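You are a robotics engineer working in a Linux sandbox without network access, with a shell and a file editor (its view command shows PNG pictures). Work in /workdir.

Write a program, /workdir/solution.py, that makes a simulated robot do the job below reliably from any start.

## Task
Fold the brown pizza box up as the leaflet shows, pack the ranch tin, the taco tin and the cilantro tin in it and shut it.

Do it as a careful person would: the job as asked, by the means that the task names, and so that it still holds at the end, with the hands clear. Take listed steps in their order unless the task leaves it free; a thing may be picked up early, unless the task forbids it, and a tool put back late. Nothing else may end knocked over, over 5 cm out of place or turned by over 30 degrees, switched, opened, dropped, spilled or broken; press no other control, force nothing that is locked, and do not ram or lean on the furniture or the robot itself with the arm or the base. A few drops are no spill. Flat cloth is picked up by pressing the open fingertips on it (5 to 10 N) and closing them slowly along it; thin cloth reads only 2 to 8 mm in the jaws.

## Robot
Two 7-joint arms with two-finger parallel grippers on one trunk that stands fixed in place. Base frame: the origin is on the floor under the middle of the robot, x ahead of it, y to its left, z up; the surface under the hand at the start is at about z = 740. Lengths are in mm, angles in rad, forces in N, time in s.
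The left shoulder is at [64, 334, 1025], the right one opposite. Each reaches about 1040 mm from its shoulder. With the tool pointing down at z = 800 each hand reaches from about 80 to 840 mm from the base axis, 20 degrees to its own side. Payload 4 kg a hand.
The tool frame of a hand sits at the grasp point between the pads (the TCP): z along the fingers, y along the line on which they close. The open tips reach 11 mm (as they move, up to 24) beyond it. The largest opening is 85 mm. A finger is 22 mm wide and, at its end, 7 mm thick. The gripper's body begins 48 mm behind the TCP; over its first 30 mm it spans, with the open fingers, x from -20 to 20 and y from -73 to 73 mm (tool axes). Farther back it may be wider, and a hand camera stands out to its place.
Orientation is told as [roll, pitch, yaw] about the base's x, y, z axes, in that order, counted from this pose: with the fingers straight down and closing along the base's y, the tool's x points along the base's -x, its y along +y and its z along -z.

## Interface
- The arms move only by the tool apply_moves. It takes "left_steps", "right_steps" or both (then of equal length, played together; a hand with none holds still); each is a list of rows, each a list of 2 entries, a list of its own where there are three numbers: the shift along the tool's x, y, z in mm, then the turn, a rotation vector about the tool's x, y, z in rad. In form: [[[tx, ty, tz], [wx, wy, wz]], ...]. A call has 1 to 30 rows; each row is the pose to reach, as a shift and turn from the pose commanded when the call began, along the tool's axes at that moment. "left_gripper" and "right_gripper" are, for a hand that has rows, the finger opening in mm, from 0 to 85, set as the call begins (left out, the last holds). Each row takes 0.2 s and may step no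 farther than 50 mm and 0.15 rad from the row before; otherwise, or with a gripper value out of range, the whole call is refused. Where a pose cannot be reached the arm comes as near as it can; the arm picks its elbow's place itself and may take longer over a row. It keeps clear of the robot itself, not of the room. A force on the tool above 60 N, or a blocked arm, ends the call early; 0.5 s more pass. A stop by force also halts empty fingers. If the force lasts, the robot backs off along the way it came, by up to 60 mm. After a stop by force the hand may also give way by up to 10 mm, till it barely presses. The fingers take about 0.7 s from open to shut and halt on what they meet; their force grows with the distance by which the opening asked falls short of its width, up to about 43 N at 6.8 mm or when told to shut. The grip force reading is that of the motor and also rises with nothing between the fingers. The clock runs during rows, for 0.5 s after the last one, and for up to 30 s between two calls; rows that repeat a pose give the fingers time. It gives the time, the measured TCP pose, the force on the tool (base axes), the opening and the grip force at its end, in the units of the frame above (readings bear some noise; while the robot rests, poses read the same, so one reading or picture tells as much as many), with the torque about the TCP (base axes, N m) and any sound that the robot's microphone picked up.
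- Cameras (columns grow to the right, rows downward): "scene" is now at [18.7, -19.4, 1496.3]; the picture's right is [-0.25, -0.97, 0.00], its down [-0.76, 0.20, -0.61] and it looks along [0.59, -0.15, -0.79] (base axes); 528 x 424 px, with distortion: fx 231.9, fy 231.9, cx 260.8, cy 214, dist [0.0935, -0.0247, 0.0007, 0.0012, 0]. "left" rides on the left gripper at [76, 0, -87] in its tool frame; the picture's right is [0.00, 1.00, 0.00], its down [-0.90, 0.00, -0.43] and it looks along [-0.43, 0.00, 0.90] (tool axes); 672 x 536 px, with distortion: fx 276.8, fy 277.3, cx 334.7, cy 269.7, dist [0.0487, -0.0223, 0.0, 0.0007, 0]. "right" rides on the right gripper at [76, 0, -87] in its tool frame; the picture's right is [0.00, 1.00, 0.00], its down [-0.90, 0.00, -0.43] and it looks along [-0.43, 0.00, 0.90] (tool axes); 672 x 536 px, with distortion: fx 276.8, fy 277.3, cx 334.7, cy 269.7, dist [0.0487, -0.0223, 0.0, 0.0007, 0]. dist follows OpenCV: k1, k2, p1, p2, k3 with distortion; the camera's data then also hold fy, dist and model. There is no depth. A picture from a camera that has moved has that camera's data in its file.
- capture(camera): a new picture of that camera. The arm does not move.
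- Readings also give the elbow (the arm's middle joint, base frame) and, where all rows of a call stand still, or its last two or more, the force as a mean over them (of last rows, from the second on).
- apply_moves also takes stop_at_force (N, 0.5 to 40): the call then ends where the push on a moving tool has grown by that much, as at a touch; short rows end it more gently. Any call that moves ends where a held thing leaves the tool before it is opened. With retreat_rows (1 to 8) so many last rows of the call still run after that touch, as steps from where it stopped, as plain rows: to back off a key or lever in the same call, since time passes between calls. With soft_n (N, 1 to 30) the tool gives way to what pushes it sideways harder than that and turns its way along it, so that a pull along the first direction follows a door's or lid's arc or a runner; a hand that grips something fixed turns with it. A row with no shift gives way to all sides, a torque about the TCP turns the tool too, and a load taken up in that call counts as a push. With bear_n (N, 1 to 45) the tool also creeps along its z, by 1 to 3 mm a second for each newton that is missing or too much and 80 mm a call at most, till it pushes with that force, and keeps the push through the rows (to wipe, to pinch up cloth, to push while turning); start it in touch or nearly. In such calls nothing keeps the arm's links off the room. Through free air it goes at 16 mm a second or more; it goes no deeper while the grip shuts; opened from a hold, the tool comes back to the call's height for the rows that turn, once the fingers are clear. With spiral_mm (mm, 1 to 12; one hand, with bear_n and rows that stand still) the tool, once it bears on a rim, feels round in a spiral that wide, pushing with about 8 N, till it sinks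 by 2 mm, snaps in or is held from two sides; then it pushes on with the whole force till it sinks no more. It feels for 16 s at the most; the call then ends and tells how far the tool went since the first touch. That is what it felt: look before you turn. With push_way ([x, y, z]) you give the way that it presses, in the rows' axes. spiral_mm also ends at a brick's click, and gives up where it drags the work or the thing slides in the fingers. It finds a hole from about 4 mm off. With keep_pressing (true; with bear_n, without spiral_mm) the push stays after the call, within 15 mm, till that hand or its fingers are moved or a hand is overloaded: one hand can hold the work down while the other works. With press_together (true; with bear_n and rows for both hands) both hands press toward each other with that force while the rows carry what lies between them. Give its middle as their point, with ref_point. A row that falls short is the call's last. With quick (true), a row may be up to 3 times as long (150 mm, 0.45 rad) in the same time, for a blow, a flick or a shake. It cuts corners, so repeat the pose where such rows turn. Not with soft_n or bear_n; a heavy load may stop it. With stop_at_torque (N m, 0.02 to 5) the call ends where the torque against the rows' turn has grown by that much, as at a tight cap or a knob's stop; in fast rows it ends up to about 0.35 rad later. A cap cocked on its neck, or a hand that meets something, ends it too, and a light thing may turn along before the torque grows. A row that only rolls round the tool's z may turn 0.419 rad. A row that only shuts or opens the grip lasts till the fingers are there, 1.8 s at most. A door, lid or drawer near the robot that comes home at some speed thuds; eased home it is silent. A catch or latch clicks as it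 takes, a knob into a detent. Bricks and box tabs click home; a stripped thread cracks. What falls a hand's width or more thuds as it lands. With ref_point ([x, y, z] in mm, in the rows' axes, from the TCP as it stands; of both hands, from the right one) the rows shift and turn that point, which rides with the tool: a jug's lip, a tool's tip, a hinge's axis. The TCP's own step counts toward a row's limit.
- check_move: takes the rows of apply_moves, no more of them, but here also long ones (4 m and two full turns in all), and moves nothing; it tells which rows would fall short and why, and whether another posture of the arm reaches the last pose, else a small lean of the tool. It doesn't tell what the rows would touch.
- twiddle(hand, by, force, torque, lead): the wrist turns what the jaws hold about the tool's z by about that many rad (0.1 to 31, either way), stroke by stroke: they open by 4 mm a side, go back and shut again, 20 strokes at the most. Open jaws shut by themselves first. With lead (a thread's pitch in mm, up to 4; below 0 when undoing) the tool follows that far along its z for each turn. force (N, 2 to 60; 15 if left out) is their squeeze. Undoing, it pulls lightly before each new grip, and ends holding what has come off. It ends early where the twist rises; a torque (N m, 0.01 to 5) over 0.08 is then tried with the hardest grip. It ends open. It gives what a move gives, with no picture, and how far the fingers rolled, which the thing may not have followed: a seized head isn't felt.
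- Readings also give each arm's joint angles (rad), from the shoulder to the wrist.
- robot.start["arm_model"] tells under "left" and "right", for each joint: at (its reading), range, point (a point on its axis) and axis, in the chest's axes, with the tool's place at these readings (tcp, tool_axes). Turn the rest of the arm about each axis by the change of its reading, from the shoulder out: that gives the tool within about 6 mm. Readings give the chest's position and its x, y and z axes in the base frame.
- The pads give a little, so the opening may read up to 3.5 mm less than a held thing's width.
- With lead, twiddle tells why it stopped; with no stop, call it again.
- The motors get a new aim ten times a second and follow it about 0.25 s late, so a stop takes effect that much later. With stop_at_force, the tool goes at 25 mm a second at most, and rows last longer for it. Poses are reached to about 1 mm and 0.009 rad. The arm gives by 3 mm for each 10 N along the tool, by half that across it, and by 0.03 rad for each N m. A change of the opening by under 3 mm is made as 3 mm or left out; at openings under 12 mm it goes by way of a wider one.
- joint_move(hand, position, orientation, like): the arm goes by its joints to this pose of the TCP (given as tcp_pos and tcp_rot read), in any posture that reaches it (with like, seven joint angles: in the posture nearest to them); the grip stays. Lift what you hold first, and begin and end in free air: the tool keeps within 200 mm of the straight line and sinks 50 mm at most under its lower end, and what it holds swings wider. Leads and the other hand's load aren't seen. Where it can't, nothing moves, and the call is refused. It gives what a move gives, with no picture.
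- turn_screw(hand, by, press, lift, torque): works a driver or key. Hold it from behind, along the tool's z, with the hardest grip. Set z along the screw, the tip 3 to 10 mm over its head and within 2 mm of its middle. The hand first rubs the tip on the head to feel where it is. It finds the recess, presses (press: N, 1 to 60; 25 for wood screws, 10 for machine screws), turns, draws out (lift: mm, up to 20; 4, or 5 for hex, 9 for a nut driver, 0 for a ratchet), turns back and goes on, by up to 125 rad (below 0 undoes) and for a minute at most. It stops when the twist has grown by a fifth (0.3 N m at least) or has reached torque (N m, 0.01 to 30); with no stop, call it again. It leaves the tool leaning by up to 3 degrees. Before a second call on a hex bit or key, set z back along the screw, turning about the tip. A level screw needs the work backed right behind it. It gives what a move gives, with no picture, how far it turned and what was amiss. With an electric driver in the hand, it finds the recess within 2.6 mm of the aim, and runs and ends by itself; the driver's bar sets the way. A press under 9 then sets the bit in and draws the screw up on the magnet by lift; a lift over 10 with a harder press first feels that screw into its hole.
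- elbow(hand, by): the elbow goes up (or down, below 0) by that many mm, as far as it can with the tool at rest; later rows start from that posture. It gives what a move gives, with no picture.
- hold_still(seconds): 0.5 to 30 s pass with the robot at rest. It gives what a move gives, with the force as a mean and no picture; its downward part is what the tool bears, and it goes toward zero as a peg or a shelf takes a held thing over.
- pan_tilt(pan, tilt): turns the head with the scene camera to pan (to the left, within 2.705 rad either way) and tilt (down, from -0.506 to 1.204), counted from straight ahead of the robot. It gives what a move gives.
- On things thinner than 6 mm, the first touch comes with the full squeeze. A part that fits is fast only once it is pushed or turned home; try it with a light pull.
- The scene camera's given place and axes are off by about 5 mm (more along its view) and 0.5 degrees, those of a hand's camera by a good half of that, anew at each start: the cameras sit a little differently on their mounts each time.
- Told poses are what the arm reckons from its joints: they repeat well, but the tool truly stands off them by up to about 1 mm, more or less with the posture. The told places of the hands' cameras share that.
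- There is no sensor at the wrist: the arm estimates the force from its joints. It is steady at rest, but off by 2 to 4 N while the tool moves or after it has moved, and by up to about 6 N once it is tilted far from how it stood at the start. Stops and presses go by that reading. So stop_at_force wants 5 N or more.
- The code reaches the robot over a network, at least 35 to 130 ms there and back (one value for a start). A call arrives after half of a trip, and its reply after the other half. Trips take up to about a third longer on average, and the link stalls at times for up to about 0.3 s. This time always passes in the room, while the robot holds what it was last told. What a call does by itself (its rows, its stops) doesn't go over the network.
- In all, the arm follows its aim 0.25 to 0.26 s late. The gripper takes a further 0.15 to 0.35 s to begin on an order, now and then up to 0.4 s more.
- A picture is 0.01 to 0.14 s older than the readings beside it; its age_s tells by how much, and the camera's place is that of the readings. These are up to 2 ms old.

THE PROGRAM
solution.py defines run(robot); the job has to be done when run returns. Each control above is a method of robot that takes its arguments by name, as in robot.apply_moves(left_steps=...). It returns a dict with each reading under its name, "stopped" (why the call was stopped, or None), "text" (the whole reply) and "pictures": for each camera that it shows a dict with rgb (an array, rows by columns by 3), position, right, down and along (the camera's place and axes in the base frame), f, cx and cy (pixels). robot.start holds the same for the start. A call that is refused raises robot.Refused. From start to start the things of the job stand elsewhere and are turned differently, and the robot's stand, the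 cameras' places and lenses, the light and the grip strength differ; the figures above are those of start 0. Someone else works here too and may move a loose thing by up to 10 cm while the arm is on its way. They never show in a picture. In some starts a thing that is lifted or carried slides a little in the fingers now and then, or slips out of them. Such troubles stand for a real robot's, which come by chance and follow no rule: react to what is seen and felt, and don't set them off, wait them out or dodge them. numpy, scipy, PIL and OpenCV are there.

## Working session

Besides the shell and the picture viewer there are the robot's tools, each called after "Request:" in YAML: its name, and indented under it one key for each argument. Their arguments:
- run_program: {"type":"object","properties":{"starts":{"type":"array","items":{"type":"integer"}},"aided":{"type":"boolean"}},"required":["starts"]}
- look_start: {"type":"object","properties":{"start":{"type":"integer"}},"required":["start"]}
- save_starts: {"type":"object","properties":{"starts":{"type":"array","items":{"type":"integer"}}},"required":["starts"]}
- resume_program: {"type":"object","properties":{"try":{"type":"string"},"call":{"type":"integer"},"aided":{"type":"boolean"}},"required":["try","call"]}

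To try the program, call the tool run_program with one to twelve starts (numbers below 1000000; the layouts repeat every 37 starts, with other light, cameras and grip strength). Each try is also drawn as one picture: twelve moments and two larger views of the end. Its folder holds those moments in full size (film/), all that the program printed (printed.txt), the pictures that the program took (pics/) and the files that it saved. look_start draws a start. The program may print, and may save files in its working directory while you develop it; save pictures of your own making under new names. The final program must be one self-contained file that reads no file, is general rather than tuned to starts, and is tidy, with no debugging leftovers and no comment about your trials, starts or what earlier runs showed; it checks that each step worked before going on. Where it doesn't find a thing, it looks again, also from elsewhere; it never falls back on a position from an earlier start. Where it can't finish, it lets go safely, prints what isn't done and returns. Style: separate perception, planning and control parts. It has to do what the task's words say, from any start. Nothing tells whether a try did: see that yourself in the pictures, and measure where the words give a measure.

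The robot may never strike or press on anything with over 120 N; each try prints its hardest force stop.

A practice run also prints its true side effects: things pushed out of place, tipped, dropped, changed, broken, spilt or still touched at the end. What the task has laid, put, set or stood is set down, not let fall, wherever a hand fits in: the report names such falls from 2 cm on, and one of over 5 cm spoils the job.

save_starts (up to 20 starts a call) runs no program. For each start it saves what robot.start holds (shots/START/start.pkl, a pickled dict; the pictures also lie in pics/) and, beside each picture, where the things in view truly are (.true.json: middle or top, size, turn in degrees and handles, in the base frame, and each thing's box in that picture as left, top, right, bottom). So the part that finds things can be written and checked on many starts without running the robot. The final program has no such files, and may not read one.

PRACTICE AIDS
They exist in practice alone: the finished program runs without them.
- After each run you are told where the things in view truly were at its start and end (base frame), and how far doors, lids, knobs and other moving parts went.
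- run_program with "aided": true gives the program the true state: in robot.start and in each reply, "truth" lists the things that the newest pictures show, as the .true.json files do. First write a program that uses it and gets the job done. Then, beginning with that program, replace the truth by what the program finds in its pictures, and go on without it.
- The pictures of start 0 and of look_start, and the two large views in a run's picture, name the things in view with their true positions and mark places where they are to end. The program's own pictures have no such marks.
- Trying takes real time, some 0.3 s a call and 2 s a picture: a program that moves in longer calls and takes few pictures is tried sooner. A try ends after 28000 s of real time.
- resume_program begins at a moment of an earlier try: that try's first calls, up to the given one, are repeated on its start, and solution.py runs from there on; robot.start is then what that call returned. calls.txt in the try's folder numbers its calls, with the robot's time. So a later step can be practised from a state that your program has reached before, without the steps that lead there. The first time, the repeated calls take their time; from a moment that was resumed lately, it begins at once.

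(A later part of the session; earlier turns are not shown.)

```bash
cd /workdir && cat src/50_control.py && cat dev/tail.py
```

```text
# ======================================================================================
# Control
# ======================================================================================

JOINT_STIFFNESS = 1e3 * vec(880, 500, 750, 1500, 290, 290, 290)
WRIST_BACK = 310.0
SPIN_FROM = {"left": -35.0, "right": 30.0}
MOST_ROWS, ROW_TURN = 30, 0.12


class Chain:
    """An arm's kinematics."""

    def __init__(self, start, hand):
        model = start["arm_model"][hand]
        chest, axes = np.array(start["chest position"]), np.array(start["chest axes"])
        self.at, self.axes = np.array(model["at"]), unit(np.array(model["axis"]) @ axes)
        self.points, self.tcp = chest + np.array(model["point"]) @ axes, chest + np.array(model["tcp"]) @ axes
        self.R = Rotation.from_matrix((np.array(model["tool_axes"]) @ axes).T).as_matrix()
        self.shoulder = self.points[1]

    def forward(self, q):
        """The tool's pose, and its Jacobian as shifts and turns for each joint."""
        R, t, points, axes = np.eye(3), np.zeros(3), [], []
        turns = Rotation.from_rotvec(self.axes * (q - self.at)[:, None]).as_matrix()
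        for axis, point, joint in zip(self.axes, self.points, turns):
            points.append(R @ point + t)
            axes.append(R @ axis)
            R, t = R @ joint, t + R @ (point - joint @ point)
        tcp = R @ self.tcp + t
        return Pose(tcp, R @ self.R), np.cross(axes, tcp - np.array(points)).T, np.array(axes).T

    def posture(self, pose, swivel=0.0):
        """Joint angles for a pose, with the elbow up and swivelled to the left by so many rad."""
        q, free = vec(0.4, 0.7, swivel, 1.3, 0, 1.1, 0), [0, 1, 3, 4, 5, 6]
        now, _, turns = self.forward(q)
        q[6] = Rotation.from_matrix(pose.R @ now.R.T).as_rotvec() @ turns[:, 6]
        for _ in range(40):
            now, shifts, turns = self.forward(q)
            error = np.r_[(pose.p - now.p) / 300, Rotation.from_matrix(pose.R @ now.R.T).as_rotvec()]
            if np.linalg.norm(error) < 1e-3:
                break
            J = np.vstack([shifts / 300, turns])[:, free]
            step = J.T @ np.linalg.solve(J @ J.T + 1e-3 * np.eye(6), error)
            q[free] += step * min(1, 0.4 / np.abs(step).max())
        q[6] = (q[6] + np.pi) % (2 * np.pi) - np.pi
        return q

    def compliance(self, pose):
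        """The matrix that takes a force on the tool to how far it gives."""
        shifts = self.forward(self.posture(pose))[1]
        return shifts / JOINT_STIFFNESS @ shifts.T


class Rig:
    """The robot, with its latest readings."""

    def __init__(self, robot):
        self.robot, self.reading, self.clicks = robot, robot.start, 0
        self.left, self.right = self.arms = Arm(self, "left"), Arm(self, "right")

    def call(self, control, **arguments):
        try:
            reply = getattr(self.robot, control)(**arguments)
        except self.robot.Refused as refusal:
            raise Trouble(f"{control} was refused ({refusal})")
        if control != "capture":
            self.reading = reply
            self.clicks += sum(line.count("click") for line in reply["text"].splitlines() if "heard" in line)
        return reply

    def wait(self, seconds):
        self.call("hold_still", seconds=seconds)

    def play(self, paths, grips=None, may_stop=False, **options):
        """Take the arms through lists of poses together; tell whether they got to the end."""
        while any(paths.values()):
            count = max(map(len, paths.values()))
            paths = {arm: poses + poses[-1:] * (count - len(poses)) for arm, poses in paths.items()}
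            count = min(count, MOST_ROWS)
            arguments = {f"{arm.name}_gripper": gap for arm, gap in (grips or {}).items() if gap is not None}
            arguments.update({f"{arm.name}_steps": arm.rows(poses[:count]) for arm, poses in paths.items()})
            stopped, grips = self.call("apply_moves", **arguments, **options)["stopped"], None
            if not stopped:
                for arm, poses in paths.items():
                    arm.aim, paths[arm] = poses[count - 1], poses[count:]
                continue
            row = re.search(r"row (\d+)", stopped)
            done = int(row[1]) - 1 if row else count - 1
            paths = {arm: paths[arm][done:] if arm in paths else [arm.aim] for arm in self.arms}
            for arm in self.arms:
                arm.aim = arm.unloaded()
            if may_stop:
                return False
            # Card that snaps away between the fingers counts as a lost load; that does no harm.
            if "left the tool" not in stopped:
                raise Trouble(f"the arm was stopped ({stopped})")
            paths = {arm: arm.through(poses, 30) for arm, poses in paths.items()}
        return True


class Arm:
    """One arm. Its aim and opening are what was last commanded; rows are counted from the aim."""

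    def __init__(self, rig, name):
        self.rig, self.name = rig, name
        self.chain = Chain(rig.reading, name)
        self.aim, self.opening = self.pose, self.gap
        self.mount = self.cast = None

    def read(self, what):
        return np.array(self.rig.reading[f"{self.name}_{what}"], float)

    @property
    def pose(self):
        return Pose(self.read("tcp_pos"), Rotation.from_euler("xyz", self.read("tcp_rot")).as_matrix() @ POINTING_DOWN)

    @property
    def gap(self):
        return float(self.read("finger_gap"))

    def force(self, frame):
        return self.read("ft_force") @ frame.R

    def tip(self, frame, corner=0.0):
        p, R = self.pose
        return frame.local(p + R @ vec(corner, 0, tip_reach(self.gap)))

    def unloaded(self):
        """Where the tool would stand without the force that is on it."""
        pose = self.pose
        return Pose(pose.p - self.chain.compliance(pose) @ self.read("ft_force"), pose.R)

    def look(self):
        return Picture(self.rig.call("capture", camera=self.name)["pictures"][self.name], self.mount, self.cast)

    def pose_for(self, frame, way):
        R = frame.R @ way.R
        pose = Pose(frame.world(way.tip) - R @ vec(way.corner, 0, tip_reach(way.gap)), R)
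        if np.any(way.force):
            pose = Pose(pose.p - self.chain.compliance(pose) @ frame.R @ way.force, R)
        return pose

    def rows(self, poses):
        p, R = self.aim
        return [[(R.T @ (pose.p - p)).tolist(), Rotation.from_matrix(R.T @ pose.R).as_rotvec().tolist()]
                for pose in poses]

    def tilt_and_spin(self, R):
        """A tool's turn as a tilt, and a spin within the range that the wrist can roll."""
        axis = np.cross(-UP, R[:, 2])
        tilt = unit(axis) * np.arctan2(np.linalg.norm(axis), -R[2, 2])
        level = Rotation.from_rotvec(-tilt).as_matrix() @ R @ POINTING_DOWN
        lowest = SPIN_FROM[self.name]
        return np.r_[tilt, ((np.arctan2(level[1, 0], level[0, 0]) / DEG - lowest) % 360 + lowest) * DEG]

    def through(self, poses, step):
        """The poses with others put between them, so that no row is too long."""
        rows, last = [], self.aim
        for pose in poses:
            a, b = self.tilt_and_spin(last.R), self.tilt_and_spin(pose.R)
            angle = np.linalg.norm(b[:3] - a[:3]) + abs(b[3] - a[3])
            count = max(1, int(np.ceil(max(np.linalg.norm(pose.p - last.p) / step, angle / ROW_TURN) - 1e-6)))
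            for share in np.arange(1, count + 1) / count:
                c = a + (b - a) * share
                rows.append(Pose(last.p + (pose.p - last.p) * share,
                                 Rotation.from_rotvec(c[:3]).as_matrix() @ tool_axes(c[3] / DEG)))
            last = pose
        return rows

    def move(self, *poses, grip=None, step=40, **options):
        self.opening = self.opening if grip is None else grip
        return self.rig.play({self: self.through(poses, step)}, {self: grip}, **options)

    def follow(self, frame, *ways, **options):
        return self.move(*[self.pose_for(frame, way) for way in ways], **options)

    def travel(self, frame, *ways, grip=None):
        """Follow ways through free air, and keep the elbow up, away from a wall beside the table."""
        self.follow(frame, *ways, grip=grip, step=45)
        goal = self.aim
        if np.linalg.norm(self.pose.p - goal.p) > 2.5:
            self.aim = self.pose
            self.move(goal)
        if np.linalg.norm(self.pose.p - goal.p) > 12:
            self.aim = self.pose
            raise Trouble(f"the {self.name} arm fell short of its pose")
        if abs(self.elbow_offset()) > 55:
            self.rig.call("elbow", hand=self.name, by=80)

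    def elbow_offset(self):
        """How far the elbow is to the left of the upright plane through the shoulder and the wrist."""
        p, R = self.pose
        leftward = unit(np.cross(UP, p - WRIST_BACK * R[:, 2] - self.chain.shoulder))
        return (self.read("elbow") - self.chain.shoulder) @ leftward

    def swing(self, frame, way, swivel=0.0):
        """Go to a way by the joints: unlike a long spin by rows, that does not swing the elbow out."""
        pose = self.pose_for(frame, way)
        stopped = self.rig.call("joint_move", hand=self.name, position=pose.p.tolist(),
                                orientation=Rotation.from_matrix(pose.R @ POINTING_DOWN).as_euler("xyz").tolist(),
                                like=self.chain.posture(pose, swivel).tolist())["stopped"]
        self.aim = self.pose if stopped else pose
        if stopped:
            raise Trouble(f"the arm was stopped ({stopped})")

    def grip(self, gap, rows=4):
        self.move(*[self.aim] * rows, grip=gap)

    def rise(self, height):
        """Go straight up till the fingertips are this high above the table."""
        by = height - self.tip(TABLE)[2]
        if by > 0:
            self.move(Pose(self.pose.p + min(by, 10) * UP, self.aim.R), Pose(self.pose.p + by * UP, self.aim.R))

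    def touch_down(self, frame, way, force=7):
        """Go slowly to a way, or till the hand or its load meets something."""
        self.follow(frame, way, step=4, stop_at_force=force, may_stop=True)
        if np.linalg.norm(self.pose.p - self.pose_for(frame, way).p) > 2:
            self.aim = Pose(self.pose.p, self.aim.R)

    def push_along(self, frame, shifts, direction, force):
        """Shift the tool while it keeps pushing along a direction; the aim is not known afterwards."""
        to_tool = self.aim.R.T @ frame.R
        steps = [[(to_tool @ shift).tolist(), [0, 0, 0]] for shift in shifts]
        self.rig.call("apply_moves", **{f"{self.name}_steps": steps}, bear_n=force,
                      push_way=(to_tool @ direction).tolist())
        self.aim = Pose(self.unloaded().p, self.aim.R)


class Holder:
    """A hand that pins the card to the table with its closed fingertips."""

    MOST_GIVE = 31.0

    def __init__(self, arm, frame, y, press, above=75):
        self.arm, self.frame, self.spot = arm, frame, vec(0, y, CARD - 0.5)
        give = arm.chain.compliance(arm.pose_for(frame, self.way()))
        self.force = UP * min(press, self.MOST_GIVE / np.linalg.norm(give[:, 2]))
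        arm.follow(frame, *[self.way(height) for height in (above, 15, 4, 0)],
                   *[self.way(0, share * self.force) for share in (0.33, 0.66, 1)], grip=0)
        if arm.force(frame)[2] < 0.4 * self.force[2] or abs(arm.tip(frame, HALF_WIDTH)[2] - CARD) > 6:
            raise Trouble("the holding hand did not come down on the card")
        self.force[:2] = np.clip(-1.1 * arm.force(frame)[:2], -7, 7)
        self.brace((0, 0, 0))

    def way(self, height=0.0, force=(0, 0, 0)):
        return leaning(self.arm.name, *(self.spot + height * UP), force)

    def brace(self, force):
        """Lean against a push that the other hand is about to give."""
        self.arm.follow(self.frame, self.way(0, self.force + force))
        self.braced_at = self.arm.tip(self.frame)

    def drift(self):
        return (self.arm.tip(self.frame) - self.braced_at) * (1, 1, 0)

    def release(self, height=85):
        self.spot = self.spot + self.drift()
        self.arm.follow(self.frame, self.way(0, self.force / 2), self.way(), self.way(10), self.way(height))


def raise_edge(arm, frame, crease, holder):
    """Bend a flat panel up by friction on its edge; give the crease as the fingers found it."""
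    for push in crease.pushes:
        found = crease.moved(holder.drift())
        arm.follow(frame, *found.approach(), grip=0)
        give = frame.R.T @ arm.chain.compliance(arm.aim) @ frame.R @ crease.inward * (push - 6)
        give -= crease.inward * (give @ crease.inward)
        arm.push_along(frame, [give * k for k in (0.3, 0.6, 0.8, 0.9, 1, 1, 1)], crease.inward, push)
        foot = arm.tip(frame, crease.corner)
        inside = (foot - found.edge()) @ crease.inward
        moved, held = np.zeros(3), abs(inside) < 12
        for _ in range(3):
            if not held or moved[2] > crease.rise - 2.5:
                break
            arm.push_along(frame, crease.lift_from(moved[2]), crease.inward, push)
            moved = arm.tip(frame, crease.corner) - foot
            held = -arm.force(frame) @ crease.inward > 3.5
        lacking = crease.draw - moved @ crease.inward
        if held and lacking > 1:
            arm.move(Pose(arm.aim.p + frame.R @ (crease.inward - 0.4 * UP) * min(lacking, 7), arm.aim.R))
        p, R = arm.pose.p, arm.aim.R
        if held:
            found = found.moved(crease.inward * np.clip(inside - 1, -5, 5))
            arm.move(Pose(p - frame.R @ (5 * crease.inward + 4 * UP), R),
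                     *[arm.pose_for(frame, way) for way in found.let_go()], step=12)
            arm.aim = Pose(arm.pose.p, R)
            return found
        arm.move(Pose(p + 15 * UP, R), Pose(p + 45 * UP, R))
        arm.aim = Pose(arm.pose.p, R)
    arm.follow(frame, *found.approach()[:2])
    return found




# ================= DEV TAIL =================
import sys, pickle, base64, builtins, json, traceback
np.set_printoptions(suppress=True,precision=1,linewidth=250)
_LOG=open('log.txt','w')
def print(*a,**k): builtins.print(*a,file=_LOG,flush=True)
KEYS=['left side','right side','left front ear','right front ear','left back ear','right back ear','front wall','wall top','inner wall','back wall','lid','left lid wing','right lid wing','lid flap']
SH=['Ns','Fs','Nfe','Ffe','Nbe','Fbe','fw','top','in','bw','lid','Nw','Fw','flap']
PIV={'left side':(-91.4,0),'right side':(91.4,0),'front wall':(0,-86.6),'back wall':(0,86.6)}
G={'n':0,'ang':{},'job':None,'tf':None,'T':{}}
def tru(r):
    t=r.get('truth') or []
    if isinstance(t,dict): t=t['things']
    return {x['name'].replace('brown pizza box','').strip():x for x in t}
def true_frame(t):
    if '' not in t: return None
    b=t['']; a=[(0,0)]; w=[b['centre'][:2]]
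    for k,v in PIV.items():
        if k in t: a.append(v); w.append(t[k]['pivot'][:2])
    a=np.array(a,float); w=np.array(w,float); a0=a-a.mean(0); w0=w-w.mean(0)
    y=np.arctan2((a0[:,0]*w0[:,1]-a0[:,1]*w0[:,0]).sum(),(a0*w0).sum())/DEG if len(a)>3 else b['yaw']
    o=w.mean(0)-turn(UP,y)[:2,:2]@a.mean(0)
    return Frame(o[0]+OFF[0],o[1]+OFF[1],y)
OFF=(0.5,0.5)
def fr(F): return f'({F.x:.1f},{F.y:.1f},{F.yaw:.1f})'
def dfr(F,T): return f'({F.x-T.x:.1f},{F.y-T.y:.1f},{F.yaw-T.yaw:.1f})' if T else '-'
_call=Rig.call
def call(self,control,**a):
    r=_call(self,control,**a); G['n']+=1
    f=sys._getframe(1); names=[]
    while f:
        if f.f_code.co_name not in ('play','move','follow','call','run','<module>','look2','step2'): names.append(f.f_code.co_name)
        if f.f_code.co_name=='step2': break
        f=f.f_back
    t=tru(r); G['T'].update(t); G['last']=t; tf=true_frame(t); G['tf']=tf or G['tf']; F=G['job'].frame or TABLE
    s=f"{G['n']:3d} {r.get('time_s',0):5.1f} {'<'.join(names[:2])} {'' if control=='apply_moves' else control}"
    if control!='capture':
        for arm in (self.left,self.right):
            if arm.name+'_steps' in a or a.get('hand')==arm.name or control=='hold_still':
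                s+=f" {arm.name[0].upper()}{arm.tip(F)} F{arm.force(F).round(0).astype(int)} g{arm.gap:.0f}"+(f"/{arm.read('grasp_force'):.0f}N" if arm.opening==44 else '')
                if abs(arm.elbow_offset())>35 or control=='elbow': s+=f" eo{arm.elbow_offset():.0f}"
                if arm.name=='right' and arm.read('elbow')[1]<-350: s+=f" ELB{arm.read('elbow')[1]:.0f}"
                if control!='apply_moves' and control!='hold_still': s+=f" q{arm.read('joint angles')}"
    for k,sh in zip(KEYS,SH):
        if k in t and abs(t[k]['now']-G['ang'].get(k,0))>1.4: G['ang'][k]=t[k]['now']; s+=f" {sh}={t[k]['now']:.0f}"
    for k in ('ranch tin','taco tin','cilantro tin'):
        if k in t:
            c=np.array(t[k]['centre'],float); o=G.setdefault(k,c)
            if np.abs(c-o).max()>2.5: G[k]=c; s+=f" {k[:2]}{F.local(c).round().astype(int)}"+(f"tilt{t[k]['tilt']}" if t[k]['tilt'] else '')
    if tf and (G.get('shown') is None or tf.apart(G['shown'])>3): G['shown']=tf; s+=f" box{fr(tf)}"+(f" tilt{t['']['tilt']}" if t['']['tilt'] else '')
    s+=' '+' '.join(l for l in r['text'].split('\n') if any(w in l for w in ('heard','short','reach','meet')) and 'truth' not in l and control!='elbow')[:160]
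    if r.get('stopped'): s+=' STOP '+r['stopped'][:140]
    print(' '.join(s.split()).replace('[ ','['))
    return r
Rig.call=call
_fit=fit_box
def fit_box(pictures,angles,frame,wanted=lambda n:True,calibrate=False):
    f=_fit(pictures,angles,frame,wanted,calibrate)
    print(f"    fit {fr(f.frame)} err{dfr(f.frame,G['tf'])} q{f.quality:.2f} s{f.support:.0f}"+(f" mount {f.mount[:3]} {f.mount[3:]*1000}" if calibrate else ''))
    if not calibrate:
        with open('fits.jsonl','a') as o: o.write(json.dumps(dict(n=G['n'],angles=angles,sure=[n for n in PANELS if wanted(n)],frame=[frame.x,frame.y,frame.yaw],mount=list(pictures[0].mount),cast=pictures[0].cast.tolist(),tf=G['tf'] and [G['tf'].x,G['tf'].y,G['tf'].yaw],true={k:G['T'][k]['now'] for k in KEYS if k in G['T']}))+'\n')
    return f
_mf=measure_fold
def measure_fold(picture,frame,angles,name,*a,**k):
    r=_mf(picture,frame,angles,name,*a,**k); key=name.replace('far','right').replace('near ','left ').replace('wing','lid wing').replace('flap','lid flap')
    T=G['T'].get(key,{}).get('now'); print(f"    {name}={r:.0f} true {T}"+(' MISMEASURED' if T is not None and abs(T-r)>8 else '')); return r
_ft=find_tin
def find_tin(picture,name,height=BOARD_HEIGHT):
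    t=_ft(picture,name,height); T=G['T'].get(name+' tin')
    if G['n']: print(f"    tin {name} h{height}",t and f"{t.foot} like {t.likeness:.2f}",T and (T['centre'],T['tilt']))
    return t
_pw=plan_work_frames
def plan_work_frames(blank,edge,clear,tins):
    r=_pw(blank,edge,clear,tins); print(f"    plan blank{fr(blank)} edge {edge} clear +{clear-blank.x:.0f} ->",fr(r[0]),fr(r[1])); return r
_pg=plan_tin_grip
def plan_tin_grip(foot,obs,sh):
    r=_pg(foot,obs,sh); print('    grip',r,'crowding %.1f'%crowding(about_tin(foot,tin_tool(*r),r[1]),obs)); return r
FINE=()
_play=Rig.play
def play(self,paths,grips=None,may_stop=False,**o):
    f=sys._getframe(1); names=set()
    while f: names.add(f.f_code.co_name); f=f.f_back
    if not names&set(FINE) or 'travel' in names or '__init__' in names: return _play(self,paths,grips,may_stop,**o)
    n=max(map(len,paths.values()))
    for i in range(n):
        if not _play(self,{a:p[i:i+1] for a,p in paths.items()},grips if i==0 else None,may_stop,**o): return False
    return True
Rig.play=play
_steps=Job.steps
FIRST,LAST,STATE=0,99,None
def steps(self):
    out=[]
    for i,(what,fn) in enumerate(_steps(self)):
        def step2(i=i,what=what,fn=fn):
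            print(f'== {i} {what} call {G["n"]}')
            st={k:v for k,v in self.__dict__.items() if k not in ('rig','left','right','slipped')}
            enc=lambda v:('F',v.x,v.y,v.yaw) if isinstance(v,Frame) else v
            st={k:enc(v) for k,v in st.items()}; st['tins']={k:(v.foot.tolist(),v.likeness) for k,v in self.tins.items()}
            st['arms']={a.name:(a.aim.p.tolist(),a.aim.R.tolist(),a.mount if a.mount is None else a.mount.tolist(),a.cast if a.cast is None else a.cast.tolist()) for a in (self.left,self.right)}; st['clicks']=self.rig.clicks; st['n']=G['n']; st['model']=G['model']
            json.dump(st,open(f'state_{i}_{G["n"]}.json','w'),default=lambda v:v.tolist())
            fn()
        if FIRST<=i<=LAST: out.append((what,step2))
    return out
Job.steps=steps
def run(robot):
    if STATE:
        G['model']=STATE.pop('model'); robot.start.update(G['model'])
    else: G['model']={k:robot.start[k] for k in ('arm_model','chest position','chest axes')}
    job=G['job']=Job(robot); G['T']=tru(robot.start); G['tf']=true_frame(G['T'])
    if STATE:
        for n,(p,R,m,*c) in STATE.pop('arms').items(): a=getattr(job,n); a.cast=np.array(c[0]) if c and c[0] else None; a.aim=Pose(np.array(p),np.array(R)); a.mount=m and np.array(m)
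        job.rig.clicks=STATE.pop('clicks'); G['n']=STATE.pop('n')
        for k,v in STATE.items(): setattr(job,k,Frame(*v[1:]) if isinstance(v,list) and v and v[0]=='F' else v)
        job.first_seen={k:np.array(v) for k,v in job.first_seen.items()}
        job.tins={k:Tin(np.array(v[0]),v[1]) for k,v in job.tins.items()}
    try: main(job)
    except Exception: print(traceback.format_exc())
    print('END',' '.join(f"{sh}={G['T'][k]['now']:.0f}" for k,sh in zip(KEYS,SH) if k in G['T']))
def main(job): job.run()
```

```bash
cd /workdir && X=dev/x_front.py ./build dev 6 6 runs/090_start45/state_6_119.json && tail -c 600 solution.py && ls runs | tail -20 && ls runs/090_start45 runs/090_start41
```

```text
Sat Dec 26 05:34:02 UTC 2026
.5, -415.8, 367.1], [421.5, -415.5, 199.6]], 'axis': [[0.0, 0.0, 1.0], [-0.409, 0.9125, 0.0], [-0.1509, -0.0676, -0.9862], [0.3527, 0.9283, -0.1176], [-0.9182, 0.3675, 0.1476], [0.3716, 0.9284, 0.0003], [0.0004, -0.0005, 1.0]], 'slides': [False, False, False, False, False, False, False], 'tcp': [421.4, -415.5, 57.6], 'tool_axes': [[-1.0, -0.0004, 0.0004], [-0.0004, 1.0, 0.0005], [-0.0004, 0.0005, -1.0]]}}, 'chest position': [0.1, -0.1, 1024.9], 'chest axes': [[1.0, 0.0, 0.0], [0.0, 1.0, 0.0], [0.0, 0.0, 1.0]]}}
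FINE=('roll_front',)
_rs=roll_stages
def roll_stages(h): raise SystemError('stop')
086_start2004
086_start2005
086_start2006
086_start2007
086_start2008
086_start2009
086_start2010
086_start2011
086_start2012
087_start2006
088_start2006
089_start2006
090_start119
090_start120
090_start157
090_start2006
090_start41
090_start45
090_start49
090_start82
runs/090_start41:
calls.txt
film
film.png
fits.jsonl
log.txt
pics
printed.txt
solution.py
state_0_0.json
state_1_0.json
state_2_20.json
state_3_51.json
state_4_88.json
state_5_102.json
state_6_118.json
state_7_147.json

runs/090_start45:
calls.txt
film
film.png
fits.jsonl
log.txt
pics
printed.txt
solution.py
state_0_0.json
state_1_0.json
state_2_20.json
state_3_52.json
state_4_89.json
state_5_103.json
state_6_119.json
state_6_141.json
state_7_169.json
state_7_178.json
state_7_185.json
state_7_193.json
```

Request:
resume_program:
  try: "090_start45"
  call: 119
  aided: true

```text
start 45: the program ran to its end; ended at 265 s after 47 calls; force stops 0; side effects: kit box is still touched; picture: runs/091_start45/film.png
truly, at the start (base frame, mm): brown pizza box middle [417.0, -14.0, 741.0], turned 23.0 degrees; ranch tin middle [423.0, -323.0, 758.0], turned -124.0 degrees; brown pizza box inside top [416.0, -12.0, 743.0], turned 23.0 degrees; taco tin middle [510.0, -352.0, 758.0], turned -117.0 degrees; cilantro tin middle [581.0, -410.0, 758.0], turned -110.0 degrees; brown pizza box left side middle [310.0, -59.0, 741.0], turned to 0.0 degrees (shut 90.0, open 0.0); brown pizza box back wall middle [374.0, 89.0, 741.0], turned to -0.0 degrees (shut 90.0, open 0.0); brown pizza box left back ear middle [267.0, 43.0, 741.0], turned to 0.0 degrees (shut 90.0, open 0.0); brown pizza box front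 wall middle [460.0, -116.0, 741.0], turned to -0.0 degrees (shut 90.0, open 0.0); brown pizza box left front ear middle [354.0, -162.0, 741.0], turned to -0.0 degrees (shut 90.0, open 0.0); brown pizza box wall top middle [471.0, -142.0, 741.0], turned to -0.0 degrees (shut 90.0, open 0.0); brown pizza box right side middle [524.0, 31.0, 741.0], turned to 0.0 degrees (shut 90.0, open 0.0); seasoning board middle [506.0, -359.0, 744.0], turned -119.0 degrees; brown pizza box inner wall middle [482.0, -167.0, 741.0], turned to 0.0 degrees (shut 90.0, open 0.0); brown pizza box right back ear middle [481.0, 133.0, 741.0], turned to 0.0 degrees (shut 90.0, open 0.0); brown pizza box right front ear middle [568.0, -72.0, 741.0], turned to -0.0 degrees (shut 90.0, open 0.0)
truly, at the end (base frame, mm): brown pizza box middle [431.0, -6.0, 741.0], turned 2.0 degrees; ranch tin middle [423.0, -323.0, 758.0], turned -124.0 degrees; brown pizza box inside top [431.0, -4.0, 743.0], turned 2.0 degrees; taco tin middle [510.0, -352.0, 758.0], turned -117.0 degrees; cilantro tin middle [581.0, -410.0, 758.0], turned -110.0 degrees; brown pizza box inner wall middle [438.0, -166.0, 758.0], turned to 34.8 degrees (shut 90.0, open 0.0); brown pizza box left back ear middle [363.0, 72.0, 766.0], turned to 96.5 degrees (shut 90.0, open 0.0); brown pizza box right back ear middle [491.0, 77.0, 765.0], turned to 96.5 degrees (shut 90.0, open 0.0); brown pizza box back wall middle [426.0, 106.0, 742.0], turned to 0.3 degrees (shut 90.0, open 0.0); brown pizza box left side middle [339.0, -9.0, 766.0], turned to 89.1 degrees (shut 90.0, open 0.0); brown pizza box wall top middle [437.0, -145.0, 742.0], turned to 6.7 degrees (shut 90.0, open 0.0); brown pizza box right side middle [522.0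, -2.0, 766.0], turned to 90.9 degrees (shut 90.0, open 0.0); brown pizza box front wall middle [436.0, -117.0, 742.0], turned to -0.0 degrees (shut 90.0, open 0.0); brown pizza box left front ear middle [372.0, -89.0, 766.0], turned to 94.6 degrees (shut 90.0, open 0.0); brown pizza box right front ear middle [496.0, -83.0, 766.0], turned to 96.1 degrees (shut 90.0, open 0.0); brown pizza box lid middle [422.0, 212.0, 742.0], turned to -0.3 degrees (shut 90.0, open 0.0)
truly, parts that move: brown pizza box left side turns from 90 (shut) to 0 (open) degrees: 0 at the start, 0 to 154 on the way, 89.1 at the end; brown pizza box back wall turns from 90 (shut) to 0 (open) degrees: -0 at the start, -0.2 to 0.3 on the way, 0.3 at the end; brown pizza box left back ear turns from 90 (shut) to 0 (open) degrees: 0 at the start, -56 to 172 on the way, 96.5 at the end; brown pizza box front wall turns from 90 (shut) to 0 (open) degrees: -0 at the start, -0.3 to 0.5 on the way, -0 at the end; brown pizza box left front ear turns from 90 (shut) to 0 (open) degrees: -0 at the start, -56 to 171.7 on the way, 94.6 at the end; brown pizza box wall top turns from 90 (shut) to 0 (open) degrees: -0 at the start, -0 to 20.3 on the way, 6.7 at the end; brown pizza box right side turns from 90 (shut) to 0 (open) degrees: 0 at the start, 0 to 156.2 on the way, 90.9 at the end; brown pizza box inner wall turns from 90 (shut) to 0 (open) degrees: 0 at the start, -1.6 to 72.2 on the way, 34.8 at the end
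```

```bash
cd /workdir && cat runs/091_start45/log.txt | cut -c1-200; echo; sed -n '/== 6/,/== 7/p' runs/090_start45/log.txt | head -30 | cut -c1-200
```

```text
== 6 rolling the front wall call 119
120 220.4 rise<roll_front R[2.2 -49.2 104.3] F[1 0 1] g0 Ns=89 Fs=91 Nfe=95 Ffe=96 Nbe=96 Fbe=96 box(431.1,-11.7,0.5)
121 221.3 rise<roll_front R[1.9 -49.3 131. ] F[1 0 -1] g0
122 223.5 swing<roll_front joint_move R[0.4 -199.8 129.7] F[0 1 1] g0 eo105 q[0.9 0.5 0.8 2. -0.5 0.9 -1.4]
123 226.3 __init__<roll_front L[-0.5 29.6 4.9] F[5 -9 36] g0
124 227.0 brace<__init__ L[-0.6 29.6 4.8] F[2 -4 34] g0
125 227.8 brace<roll_front L[-0.5 29.6 4.7] F[2 1 33] g0
126 228.6 raise_edge<roll_front R[0.2 -204.6 102.7] F[0 -1 1] g0 eo108
127 229.6 raise_edge<roll_front R[-0.4 -209. 74.5] F[2 1 2] g0 eo109
128 230.3 raise_edge<roll_front R[0. -208.6 44.9] F[1 0 0] g0 eo108
129 231.1 raise_edge<roll_front R[0.3 -209.3 14.8] F[-1 -1 2] g0 eo105
130 231.9 raise_edge<roll_front R[-0.3 -208.6 3. ] F[-2 0 2] g0 eo102
131 232.7 raise_edge<roll_front R[-0.3 -208.9 -0. ] F[-2 0 3] g0 eo102
132 233.5 raise_edge<roll_front R[-0.8 -202.5 -0. ] F[-2 -2 4] g0 eo102
133 234.3 raise_edge<roll_front R[-1.1 -200.7 -0.2] F[-1 -4 2] g0 eo103
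134 236.3 push_along<raise_edge R[-1.2 -200.5 -0.4] F[-1 -13 3] g0 eo105
135 240.5 push_along<raise_edge R[-0.7 -177.2 47.3] F[1 -1 1] g0 eo110 top=5 in=-2
136 241.3 raise_edge<roll_front R[0.6 -178.2 62.8] F[1 0 -1] g0 eo109
137 242.1 raise_edge<roll_front R[0.7 -178.5 92.6] F[1 0 1] g0 eo108
138 242.8 raise_edge<roll_front R[-0.6 -208.5 74.8] F[0 -1 1] g0 eo106
139 243.6 raise_edge<roll_front R[0.6 -209. 45.4] F[-1 0 0] g0 eo106
140 244.4 raise_edge<roll_front R[-0.1 -208.6 15.2] F[0 -1 2] g0 eo103
141 245.2 roll_front R[-0.2 -209. 1.6] F[-1 1 1] g0 eo96
142 246.1 roll_front R[-0. -200.7 2. ] F[0 0 1] g0 eo96
143 246.9 roll_front R[-0.4 -200.2 3.7] F[-1 -4 1] g0 eo94
144 247.7 roll_front R[-0.5 -199.2 8.1] F[-2 -8 1] g0 eo81 top=9 in=2
145 248.5 roll_front R[-0.1 -198.6 9.8] F[-2 -9 1] g0 eo70
146 249.3 roll_front R[-0.1 -197.4 12.7] F[-1 -9 2] g0 eo60 top=12 in=4
147 250.0 roll_front R[0.8 -194.1 18.3] F[-2 -14 6] g0 eo50 top=17 in=9
148 250.8 roll_front R[3. -189.7 21.8] F[-1 -21 10] g0 eo46 top=19 in=11 box(431.3,-8.7,1.3)
149 251.6 roll_front R[4.5 -185.6 24. ] F[0 -29 17] g0 eo47 in=14 box(431.7,-6.3,1.9)
150 252.4 roll_front R[6.7 -179.3 26.9] F[-1 -35 25] g0 eo45 top=20 in=18 box(431.9,-2.3,2.4)
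151 253.2 roll_front R[6.2 -161.8 39.5] F[0 -18 28] g0 eo42 top=6 in=61
152 254.0 roll_front R[5.6 -149.5 44. ] F[3 -6 13] g0 eo42 top=12 in=71
153 254.8 roll_front R[1.7 -140.4 47.6] F[0 -3 4] g0 eo46 top=18 in=72
154 255.6 roll_front R[0.5 -128.4 54.1] F[0 -1 1] g0 eo54 top=7 in=35
155 256.5 roll_front R[0.5 -116.4 60.4] F[0 -2 0] g0 eo63
156 257.2 roll_front R[0.4 -104.1 63.8] F[-1 -1 1] g0 eo73
157 258.0 roll_front R[0. -93. 65.2] F[1 -1 1] g0 eo87
158 258.8 roll_front R[0.3 -87.4 65.5] F[0 0 2] g0 eo99
159 259.6 roll_front R[0. -87.4 65. ] F[0 0 1] g0 eo99
160 260.4 roll_front R[0. -87.4 65. ] F[0 0 1] g0 eo99
161 261.2 roll_front R[0. -87.4 65. ] F[0 0 1] g0 eo99
162 262.0 roll_front R[-0.1 -99.3 71.7] F[-1 0 0] g0 eo98
163 262.8 roll_front R[0.1 -120.8 67.8] F[1 0 2] g0 eo97
164 263.6 roll_front R[-0.4 -140.2 57.4] F[-1 -1 1] g0 eo95
165 264.3 roll_front R[-0.6 -175.4 66.5] F[1 1 0] g0 eo93
166 265.1 brace<roll_front L[-1.1 34.6 4.8] F[2 5 34] g0
Traceback (most recent call last):
  File "solution.py", line 1917, in run
    try: main(job)
         ~~~~^^^^^
  File "solution.py", line 1920, in main
    def main(job): job.run()
                   ~~~~~~~^^
  File "solution.py", line 1277, in run
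    if not self.do(what, step):
           ~~~~~~~^^^^^^^^^^^^
  File "solution.py", line 1286, in do
    step()
    ~~~~^^
  File "solution.py", line 1902, in step2
    fn()
    ~~^^
  File "solution.py", line 1523, in roll_front
    stages = roll_stages(half_rolled)
  File "solution.py", line 1925, in roll_stages
    def roll_stages(h): raise SystemError('stop')
                        ^^^^^^^^^^^^^^^^^^^^^^^^^
SystemError: stop

END Ns=89 Fs=91 Nfe=95 Ffe=96 Nbe=96 Fbe=96 fw=-0 top=7 in=35 bw=0 lid=-0 Nw=0 Fw=0

== 6 rolling the front wall call 119
120 221.0 rise<roll_front R[2.9 -49.4 131.1] F[0 0 1] g0
121 223.1 swing<roll_front joint_move R[0.7 -199.9 129.5] F[3 0 3] g0 eo104 q[0.9 0.5 0.8 2. -0.5 0.9 -1.4]
122 225.9 __init__<roll_front L[-1. 29. 4.8] F[4 -8 36] g0
123 226.7 brace<__init__ L[-1.1 28.9 4.8] F[2 -4 33] g0
124 227.5 brace<roll_front L[-1. 29. 4.8] F[2 2 33] g0
125 229.7 raise_edge<roll_front R[-0.8 -200.7 -0.1] F[2 -4 3] g0 eo102
126 231.7 push_along<raise_edge R[-0.8 -200.4 -0.3] F[1 -12 4] g0 eo105
127 235.9 push_along<raise_edge R[-0.6 -182.9 47.4] F[0 -7 2] g0 eo110 fw=10 top=21 in=15
128 236.9 push_along<raise_edge R[-0.7 -171.6 51.4] F[-1 -1 1] g0 eo109 fw=-0 top=4 in=-2
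129 237.8 raise_edge<roll_front R[-1.3 -172.2 96.9] F[-1 -1 2] g0 eo107
130 239.2 raise_edge<roll_front R[0.4 -209. 14.7] F[0 -1 2] g0 eo102
131 244.8 roll_front R[0.3 -175.8 66.2] F[0 1 1] g0 eo96 top=6 in=34 box(431.3,-3.3,2.6)
132 245.6 brace<roll_front L[-1.8 36.1 4.5] F[-1 7 36] g0
133 249.2 travel<roll_front R[0.9 -190. 62.1] F[1 -1 0] g50
134 252.4 roll_front R[0.7 -80.6 64.7] F[1 -2 4] g50 eo-65
135 253.8 roll_front R[1. -65.4 32.5] F[-1 -1 0] g50
136 255.2 roll_front R[1.2 -68.7 25.7] F[0 1 0] g42 eo37
137 256.6 roll_front R[1. -72.9 19.5] F[-2 1 0] g34 eo46
138 258.0 roll_front R[0.7 -75. 4.4] F[-2 -1 2] g27 eo46
139 260.0 roll_front R[0.7 -78.1 5.5] F[0 0 1] g0 eo45
Trouble with rolling the front wall: the front wall got away from the fingers.
140 261.5 rise<let_go R[1.6 -79.5 131.1] F[-1 0 0] g0 eo44
141 262.9 rise<let_go L[3.6 29.9 128. ] F[0 -2 2] g0
== 6 rolling the front wall call 141
142 264.3 travel<roll_front L[-0.6 139.5 133.2] F[-1 -1 2] g0
143 268.1 travel<roll_front R[-0.2 -29. 133.1] F[1 0 2] g0 eo81
144 269.4 travel<roll_front elbow R[-0.3 -29.1 132.9] F[-1 -1 1] g0 eo59 q[0.8 0.5 0.5 1.8 -0.6 0.8 -1.6]
145 0.0 look<look capture
    fit (429.1,-5.6,2.1) err(-2.0,-1.1,-0.3) q0.78 s59
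```

```bash
cd /workdir; ls runs/090_start49 runs/090_start82 | grep state_6; for r in runs/090_*; do echo $r; sed -n '/== 6/,/== 7/p' $r/log.txt | grep -E "push_along|raise_edge|roll_front R" | head -7 | cut -c1-150; done; X=dev/x_front.py ./build dev 6 6 $(ls runs/090_start49/state_6_*.json | head -1)
```

```text
state_6_104.json
state_6_124.json
runs/090_start119
112 218.5 rise<roll_front R[3.3 -47.3 130.4] F[-3 -1 1] g0
117 227.4 raise_edge<roll_front R[-0.6 -201.5 0.4] F[1 -6 4] g0 eo103
118 229.4 push_along<raise_edge R[-0.5 -201.4 0.3] F[-1 -13 6] g0 eo105
119 233.6 push_along<raise_edge R[-0.6 -184.6 46.8] F[-1 -8 2] g0 eo107 fw=9 top=24 in=15
120 234.6 push_along<raise_edge R[-0.6 -175.6 50.4] F[-2 -2 1] g0 eo107 fw=-0 top=8 in=-2
121 235.7 raise_edge<roll_front R[-1.6 -176.9 96.4] F[-1 -1 1] g0 eo104
122 236.9 raise_edge<roll_front R[0.4 -209. 14.5] F[2 0 1] g0 eo102
runs/090_start120
115 217.5 rise<roll_front R[2.6 -48.6 130. ] F[0 0 0] g0 eo38
120 226.3 raise_edge<roll_front R[-0.8 -201.9 0.3] F[-2 -7 3] g0 eo121
121 228.3 push_along<raise_edge R[-0.8 -201.7 0.1] F[-3 -13 2] g0 eo123
122 232.5 push_along<raise_edge R[-0.7 -180.2 47.9] F[-2 -7 2] g0 eo123 fw=6 top=34 in=15
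123 234.3 raise_edge<roll_front R[-1.1 -215.1 8.7] F[-1 0 -1] g0 eo118 fw=-0 top=10 in=-1
124 239.9 roll_front R[-0.1 -174.3 67. ] F[0 0 -2] g0 eo113 fw=44 top=14 in=1
126 244.3 travel<roll_front R[-0.2 -189.1 63.2] F[-1 0 0] g50
runs/090_start157
132 228.6 rise<roll_front R[2.5 -48.7 129.9] F[1 0 0] g0 eo38
137 237.5 raise_edge<roll_front R[-1.3 -201.5 0.1] F[-1 -6 4] g0 eo120
138 239.5 push_along<raise_edge R[-1.3 -201.5 -0. ] F[-1 -13 3] g0 eo121
139 243.8 push_along<raise_edge R[-0.8 -182.3 47.8] F[0 -7 4] g0 eo121 fw=7 top=30 in=14
140 245.6 raise_edge<roll_front R[0.6 -213.3 9.9] F[0 0 1] g0 eo117 fw=0 top=9 in=-1
141 251.2 roll_front R[0.1 -175.5 66.8] F[0 -1 1] g0 eo111 fw=44 top=12 in=1
143 255.7 travel<roll_front R[0.2 -189.4 63.5] F[-1 0 0] g50
runs/090_start2006
113 208.0 rise<roll_front R[0.7 -48.7 129.3] F[2 -2 -2] g0
118 216.6 raise_edge<roll_front R[-0.3 -201.8 0.3] F[2 -5 4] g0 eo108
119 218.5 push_along<raise_edge R[-0.3 -201.6 0.2] F[2 -13 6] g0 eo111
120 222.7 push_along<raise_edge R[-0.3 -184.1 47.6] F[2 -8 2] g0 eo113 fw=10 top=24 in=15
121 223.6 push_along<raise_edge R[-0.5 -174.8 50.8] F[1 -1 0] g0 eo113 fw=-0 top=9 in=-2
122 224.5 raise_edge<roll_front R[-0.2 -175.6 96.5] F[1 -1 -1] g0 eo111
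123 225.8 raise_edge<roll_front R[-0.2 -208.8 14. ] F[2 -1 0] g0 eo107
runs/090_start41
119 220.6 rise<roll_front R[2.8 -51.2 129.4] F[1 -3 -2] g0
124 230.3 raise_edge<roll_front R[-0.4 -201.9 0.6] F[0 -8 1] g0 eo117
125 232.3 push_along<raise_edge R[-0.4 -201.9 0.5] F[0 -14 1] g0 eo118
126 236.5 push_along<raise_edge R[-0.5 -186.9 47.9] F[-1 -9 4] g0 eo118 fw=13 top=17 in=14
127 237.4 push_along<raise_edge R[-1.4 -176.6 51.3] F[-1 -3 -3] g0 eo117 fw=0 top=6 in=-2
128 239.2 raise_edge<roll_front R[-1.4 -179.4 94. ] F[0 0 0] g0 eo115
129 241.1 raise_edge<roll_front R[-0.4 -208.5 15.9] F[1 -1 -2] g0 eo113
runs/090_start45
120 221.0 rise<roll_front R[2.9 -49.4 131.1] F[0 0 1] g0
125 229.7 raise_edge<roll_front R[-0.8 -200.7 -0.1] F[2 -4 3] g0 eo102
126 231.7 push_along<raise_edge R[-0.8 -200.4 -0.3] F[1 -12 4] g0 eo105
127 235.9 push_along<raise_edge R[-0.6 -182.9 47.4] F[0 -7 2] g0 eo110 fw=10 top=21 in=15
128 236.9 push_along<raise_edge R[-0.7 -171.6 51.4] F[-1 -1 1] g0 eo109 fw=-0 top=4 in=-2
129 237.8 raise_edge<roll_front R[-1.3 -172.2 96.9] F[-1 -1 2] g0 eo107
130 239.2 raise_edge<roll_front R[0.4 -209. 14.7] F[0 -1 2] g0 eo102
runs/090_start49
105 201.3 rise<roll_front R[0.1 -49.2 130.5] F[2 1 -1] g0
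110 210.0 raise_edge<roll_front R[-1.2 -200.8 -0. ] F[1 -5 1] g0 eo119
111 211.9 push_along<raise_edge R[-1.2 -200.8 -0.1] F[2 -14 0] g0 eo121
112 216.1 push_along<raise_edge R[-1.6 -174.4 46.8] F[0 0 -1] g0 eo120 top=9 in=-2
113 217.2 raise_edge<roll_front R[-1.3 -173.9 91.9] F[0 0 -2] g0 eo119
114 218.3 raise_edge<roll_front R[-0. -208.9 14.4] F[1 1 0] g0 eo116
115 224.7 roll_front R[0.2 -175.5 65.1] F[0 0 0] g0 eo109 fw=44 top=12 in=1
runs/090_start82
125 229.8 rise<roll_front R[3.3 -50.4 129.8] F[-1 1 -1] g0 eo42
130 238.4 raise_edge<roll_front R[-0.5 -201.9 0.1] F[-2 -3 3] g0 eo109
131 240.4 push_along<raise_edge R[-0.6 -201.7 -0. ] F[-2 -13 3] g0 eo111
132 244.6 push_along<raise_edge R[-0.8 -175.4 47.1] F[-3 0 1] g0 eo113 top=9 in=-2
133 245.8 raise_edge<roll_front R[-2.9 -174.8 92.1] F[-2 1 -2] g0 eo111
134 246.9 raise_edge<roll_front R[-0.6 -209.7 14.1] F[-2 2 0] g0 eo107
135 252.8 roll_front R[-0.4 -176.7 65.8] F[-2 1 1] g0 eo102 fw=44 top=12 in=1
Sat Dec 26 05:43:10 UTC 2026
```

Request:
resume_program:
  try: "090_start49"
  call: 104
  aided: true

```text
start 49: the program ran to its end; ended at 246 s after 48 calls; force stops 0; side effects: kit box is still touched; picture: runs/092_start49/film.png
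truly, at the start (base frame, mm): brown pizza box middle [658.0, -65.0, 741.0], turned 7.0 degrees; ranch tin middle [510.0, -308.0, 758.0], turned -120.0 degrees; brown pizza box inside top [658.0, -63.0, 743.0], turned 7.0 degrees; taco tin middle [598.0, -331.0, 758.0], turned -113.0 degrees; cilantro tin middle [673.0, -383.0, 758.0], turned -106.0 degrees; seasoning board middle [595.0, -338.0, 744.0], turned -115.0 degrees; brown pizza box left back ear middle [529.0, 30.0, 741.0], turned to 0.0 degrees (shut 90.0, open 0.0); brown pizza box left lid wing middle [524.0, 140.0, 741.0], turned to 0.0 degrees (shut 90.0, open 0.0); brown pizza box left side middle [543.0, -80.0, 741.0], turned to 0.0 degrees (shut 90.0, open 0.0); brown pizza box back wall middle [644.0, 46.0, 741.0], turned to -0.0 degrees (shut 90.0, open 0.0); brown pizza box lid middle [630.0, 151.0, 741.0], turned to 0.0 degrees (shut 90.0, open 0.0); brown pizza box left front ear middle [558.0, -191.0, 741.0], turned to -0.0 degrees (shut 90.0, open 0.0); brown pizza box inner wall middle [680.0, -230.0, 741.0], turned to 0.0 degrees (shut 90.0, open 0.0); brown pizza box wall top middle [676.0, -203.0, 741.0], turned to -0.0 degrees (shut 90.0, open 0.0); brown pizza box lid flap middle [617.0, 251.0, 741.0], turned to 0.0 degrees (shut 90.0, open 0.0); brown pizza box front wall middle [672.0, -175.0, 741.0], turned to -0.0 degrees (shut 90.0, open 0.0)
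truly, at the end (base frame, mm): brown pizza box middle [494.0, 0.0, 741.0], turned 0.0 degrees; ranch tin middle [510.0, -294.0, 758.0], turned -122.0 degrees; brown pizza box inside top [494.0, 1.0, 743.0], turned 0.0 degrees; taco tin middle [598.0, -321.0, 758.0], turned -115.0 degrees; cilantro tin middle [671.0, -376.0, 758.0], turned -108.0 degrees; brown pizza box inner wall middle [494.0, -133.0, 806.0], turned to 2.1 degrees (shut 90.0, open 0.0); brown pizza box wall top middle [494.0, -121.0, 781.0], turned to 14.3 degrees (shut 90.0, open 0.0); brown pizza box right back ear middle [557.0, 80.0, 765.0], turned to 96.6 degrees (shut 90.0, open 0.0); brown pizza box back wall middle [493.0, 111.0, 742.0], turned to 0.3 degrees (shut 90.0, open 0.0); brown pizza box left back ear middle [429.0, 80.0, 766.0], turned to 95.4 degrees (shut 90.0, open 0.0); brown pizza box right side middle [584.0, 0.0, 766.0], turned to 91.6 degrees (shut 90.0, open 0.0); brown pizza box left side middle [402.0, 0.0, 766.0], turned to 89.6 degrees (shut 90.0, open 0.0); brown pizza box front wall middle [494.0, -103.0, 760.0], turned to 48.1 degrees (shut 90.0, open 0.0); brown pizza box right front ear middle [555.0, -81.0, 765.0], turned to 95.0 degrees (shut 90.0, open 0.0); brown pizza box left front ear middle [431.0, -82.0, 766.0], turned to 93.5 degrees (shut 90.0, open 0.0); brown pizza box lid middle [493.0, 217.0, 742.0], turned to -0.3 degrees (shut 90.0, open 0.0)
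truly, parts that move: brown pizza box left back ear turns from 90 (shut) to 0 (open) degrees: 0 at the start, -58.7 to 170.6 on the way, 95.4 at the end; brown pizza box left lid wing turns from 90 (shut) to 0 (open) degrees: 0 at the start, 0 to 0.3 on the way, 0.3 at the end; brown pizza box left side turns from 90 (shut) to 0 (open) degrees: 0 at the start, 0 to 154.9 on the way, 89.6 at the end; brown pizza box back wall turns from 90 (shut) to 0 (open) degrees: -0 at the start, -0.2 to 0.3 on the way, 0.3 at the end; brown pizza box lid turns from 90 (shut) to 0 (open) degrees: 0 at the start, -0.3 to 0.2 on the way, -0.3 at the end; brown pizza box left front ear turns from 90 (shut) to 0 (open) degrees: -0 at the start, -58.7 to 169.8 on the way, 93.5 at the end; brown pizza box inner wall turns from 90 (shut) to 0 (open) degrees: 0 at the start, -0.7 to 10.3 on the way, 2.1 at the end; brown pizza box wall top turns from 90 (shut) to 0 (open) degrees: -0 at the start, -0 to 31.4 on the way, 14.3 at the end
```

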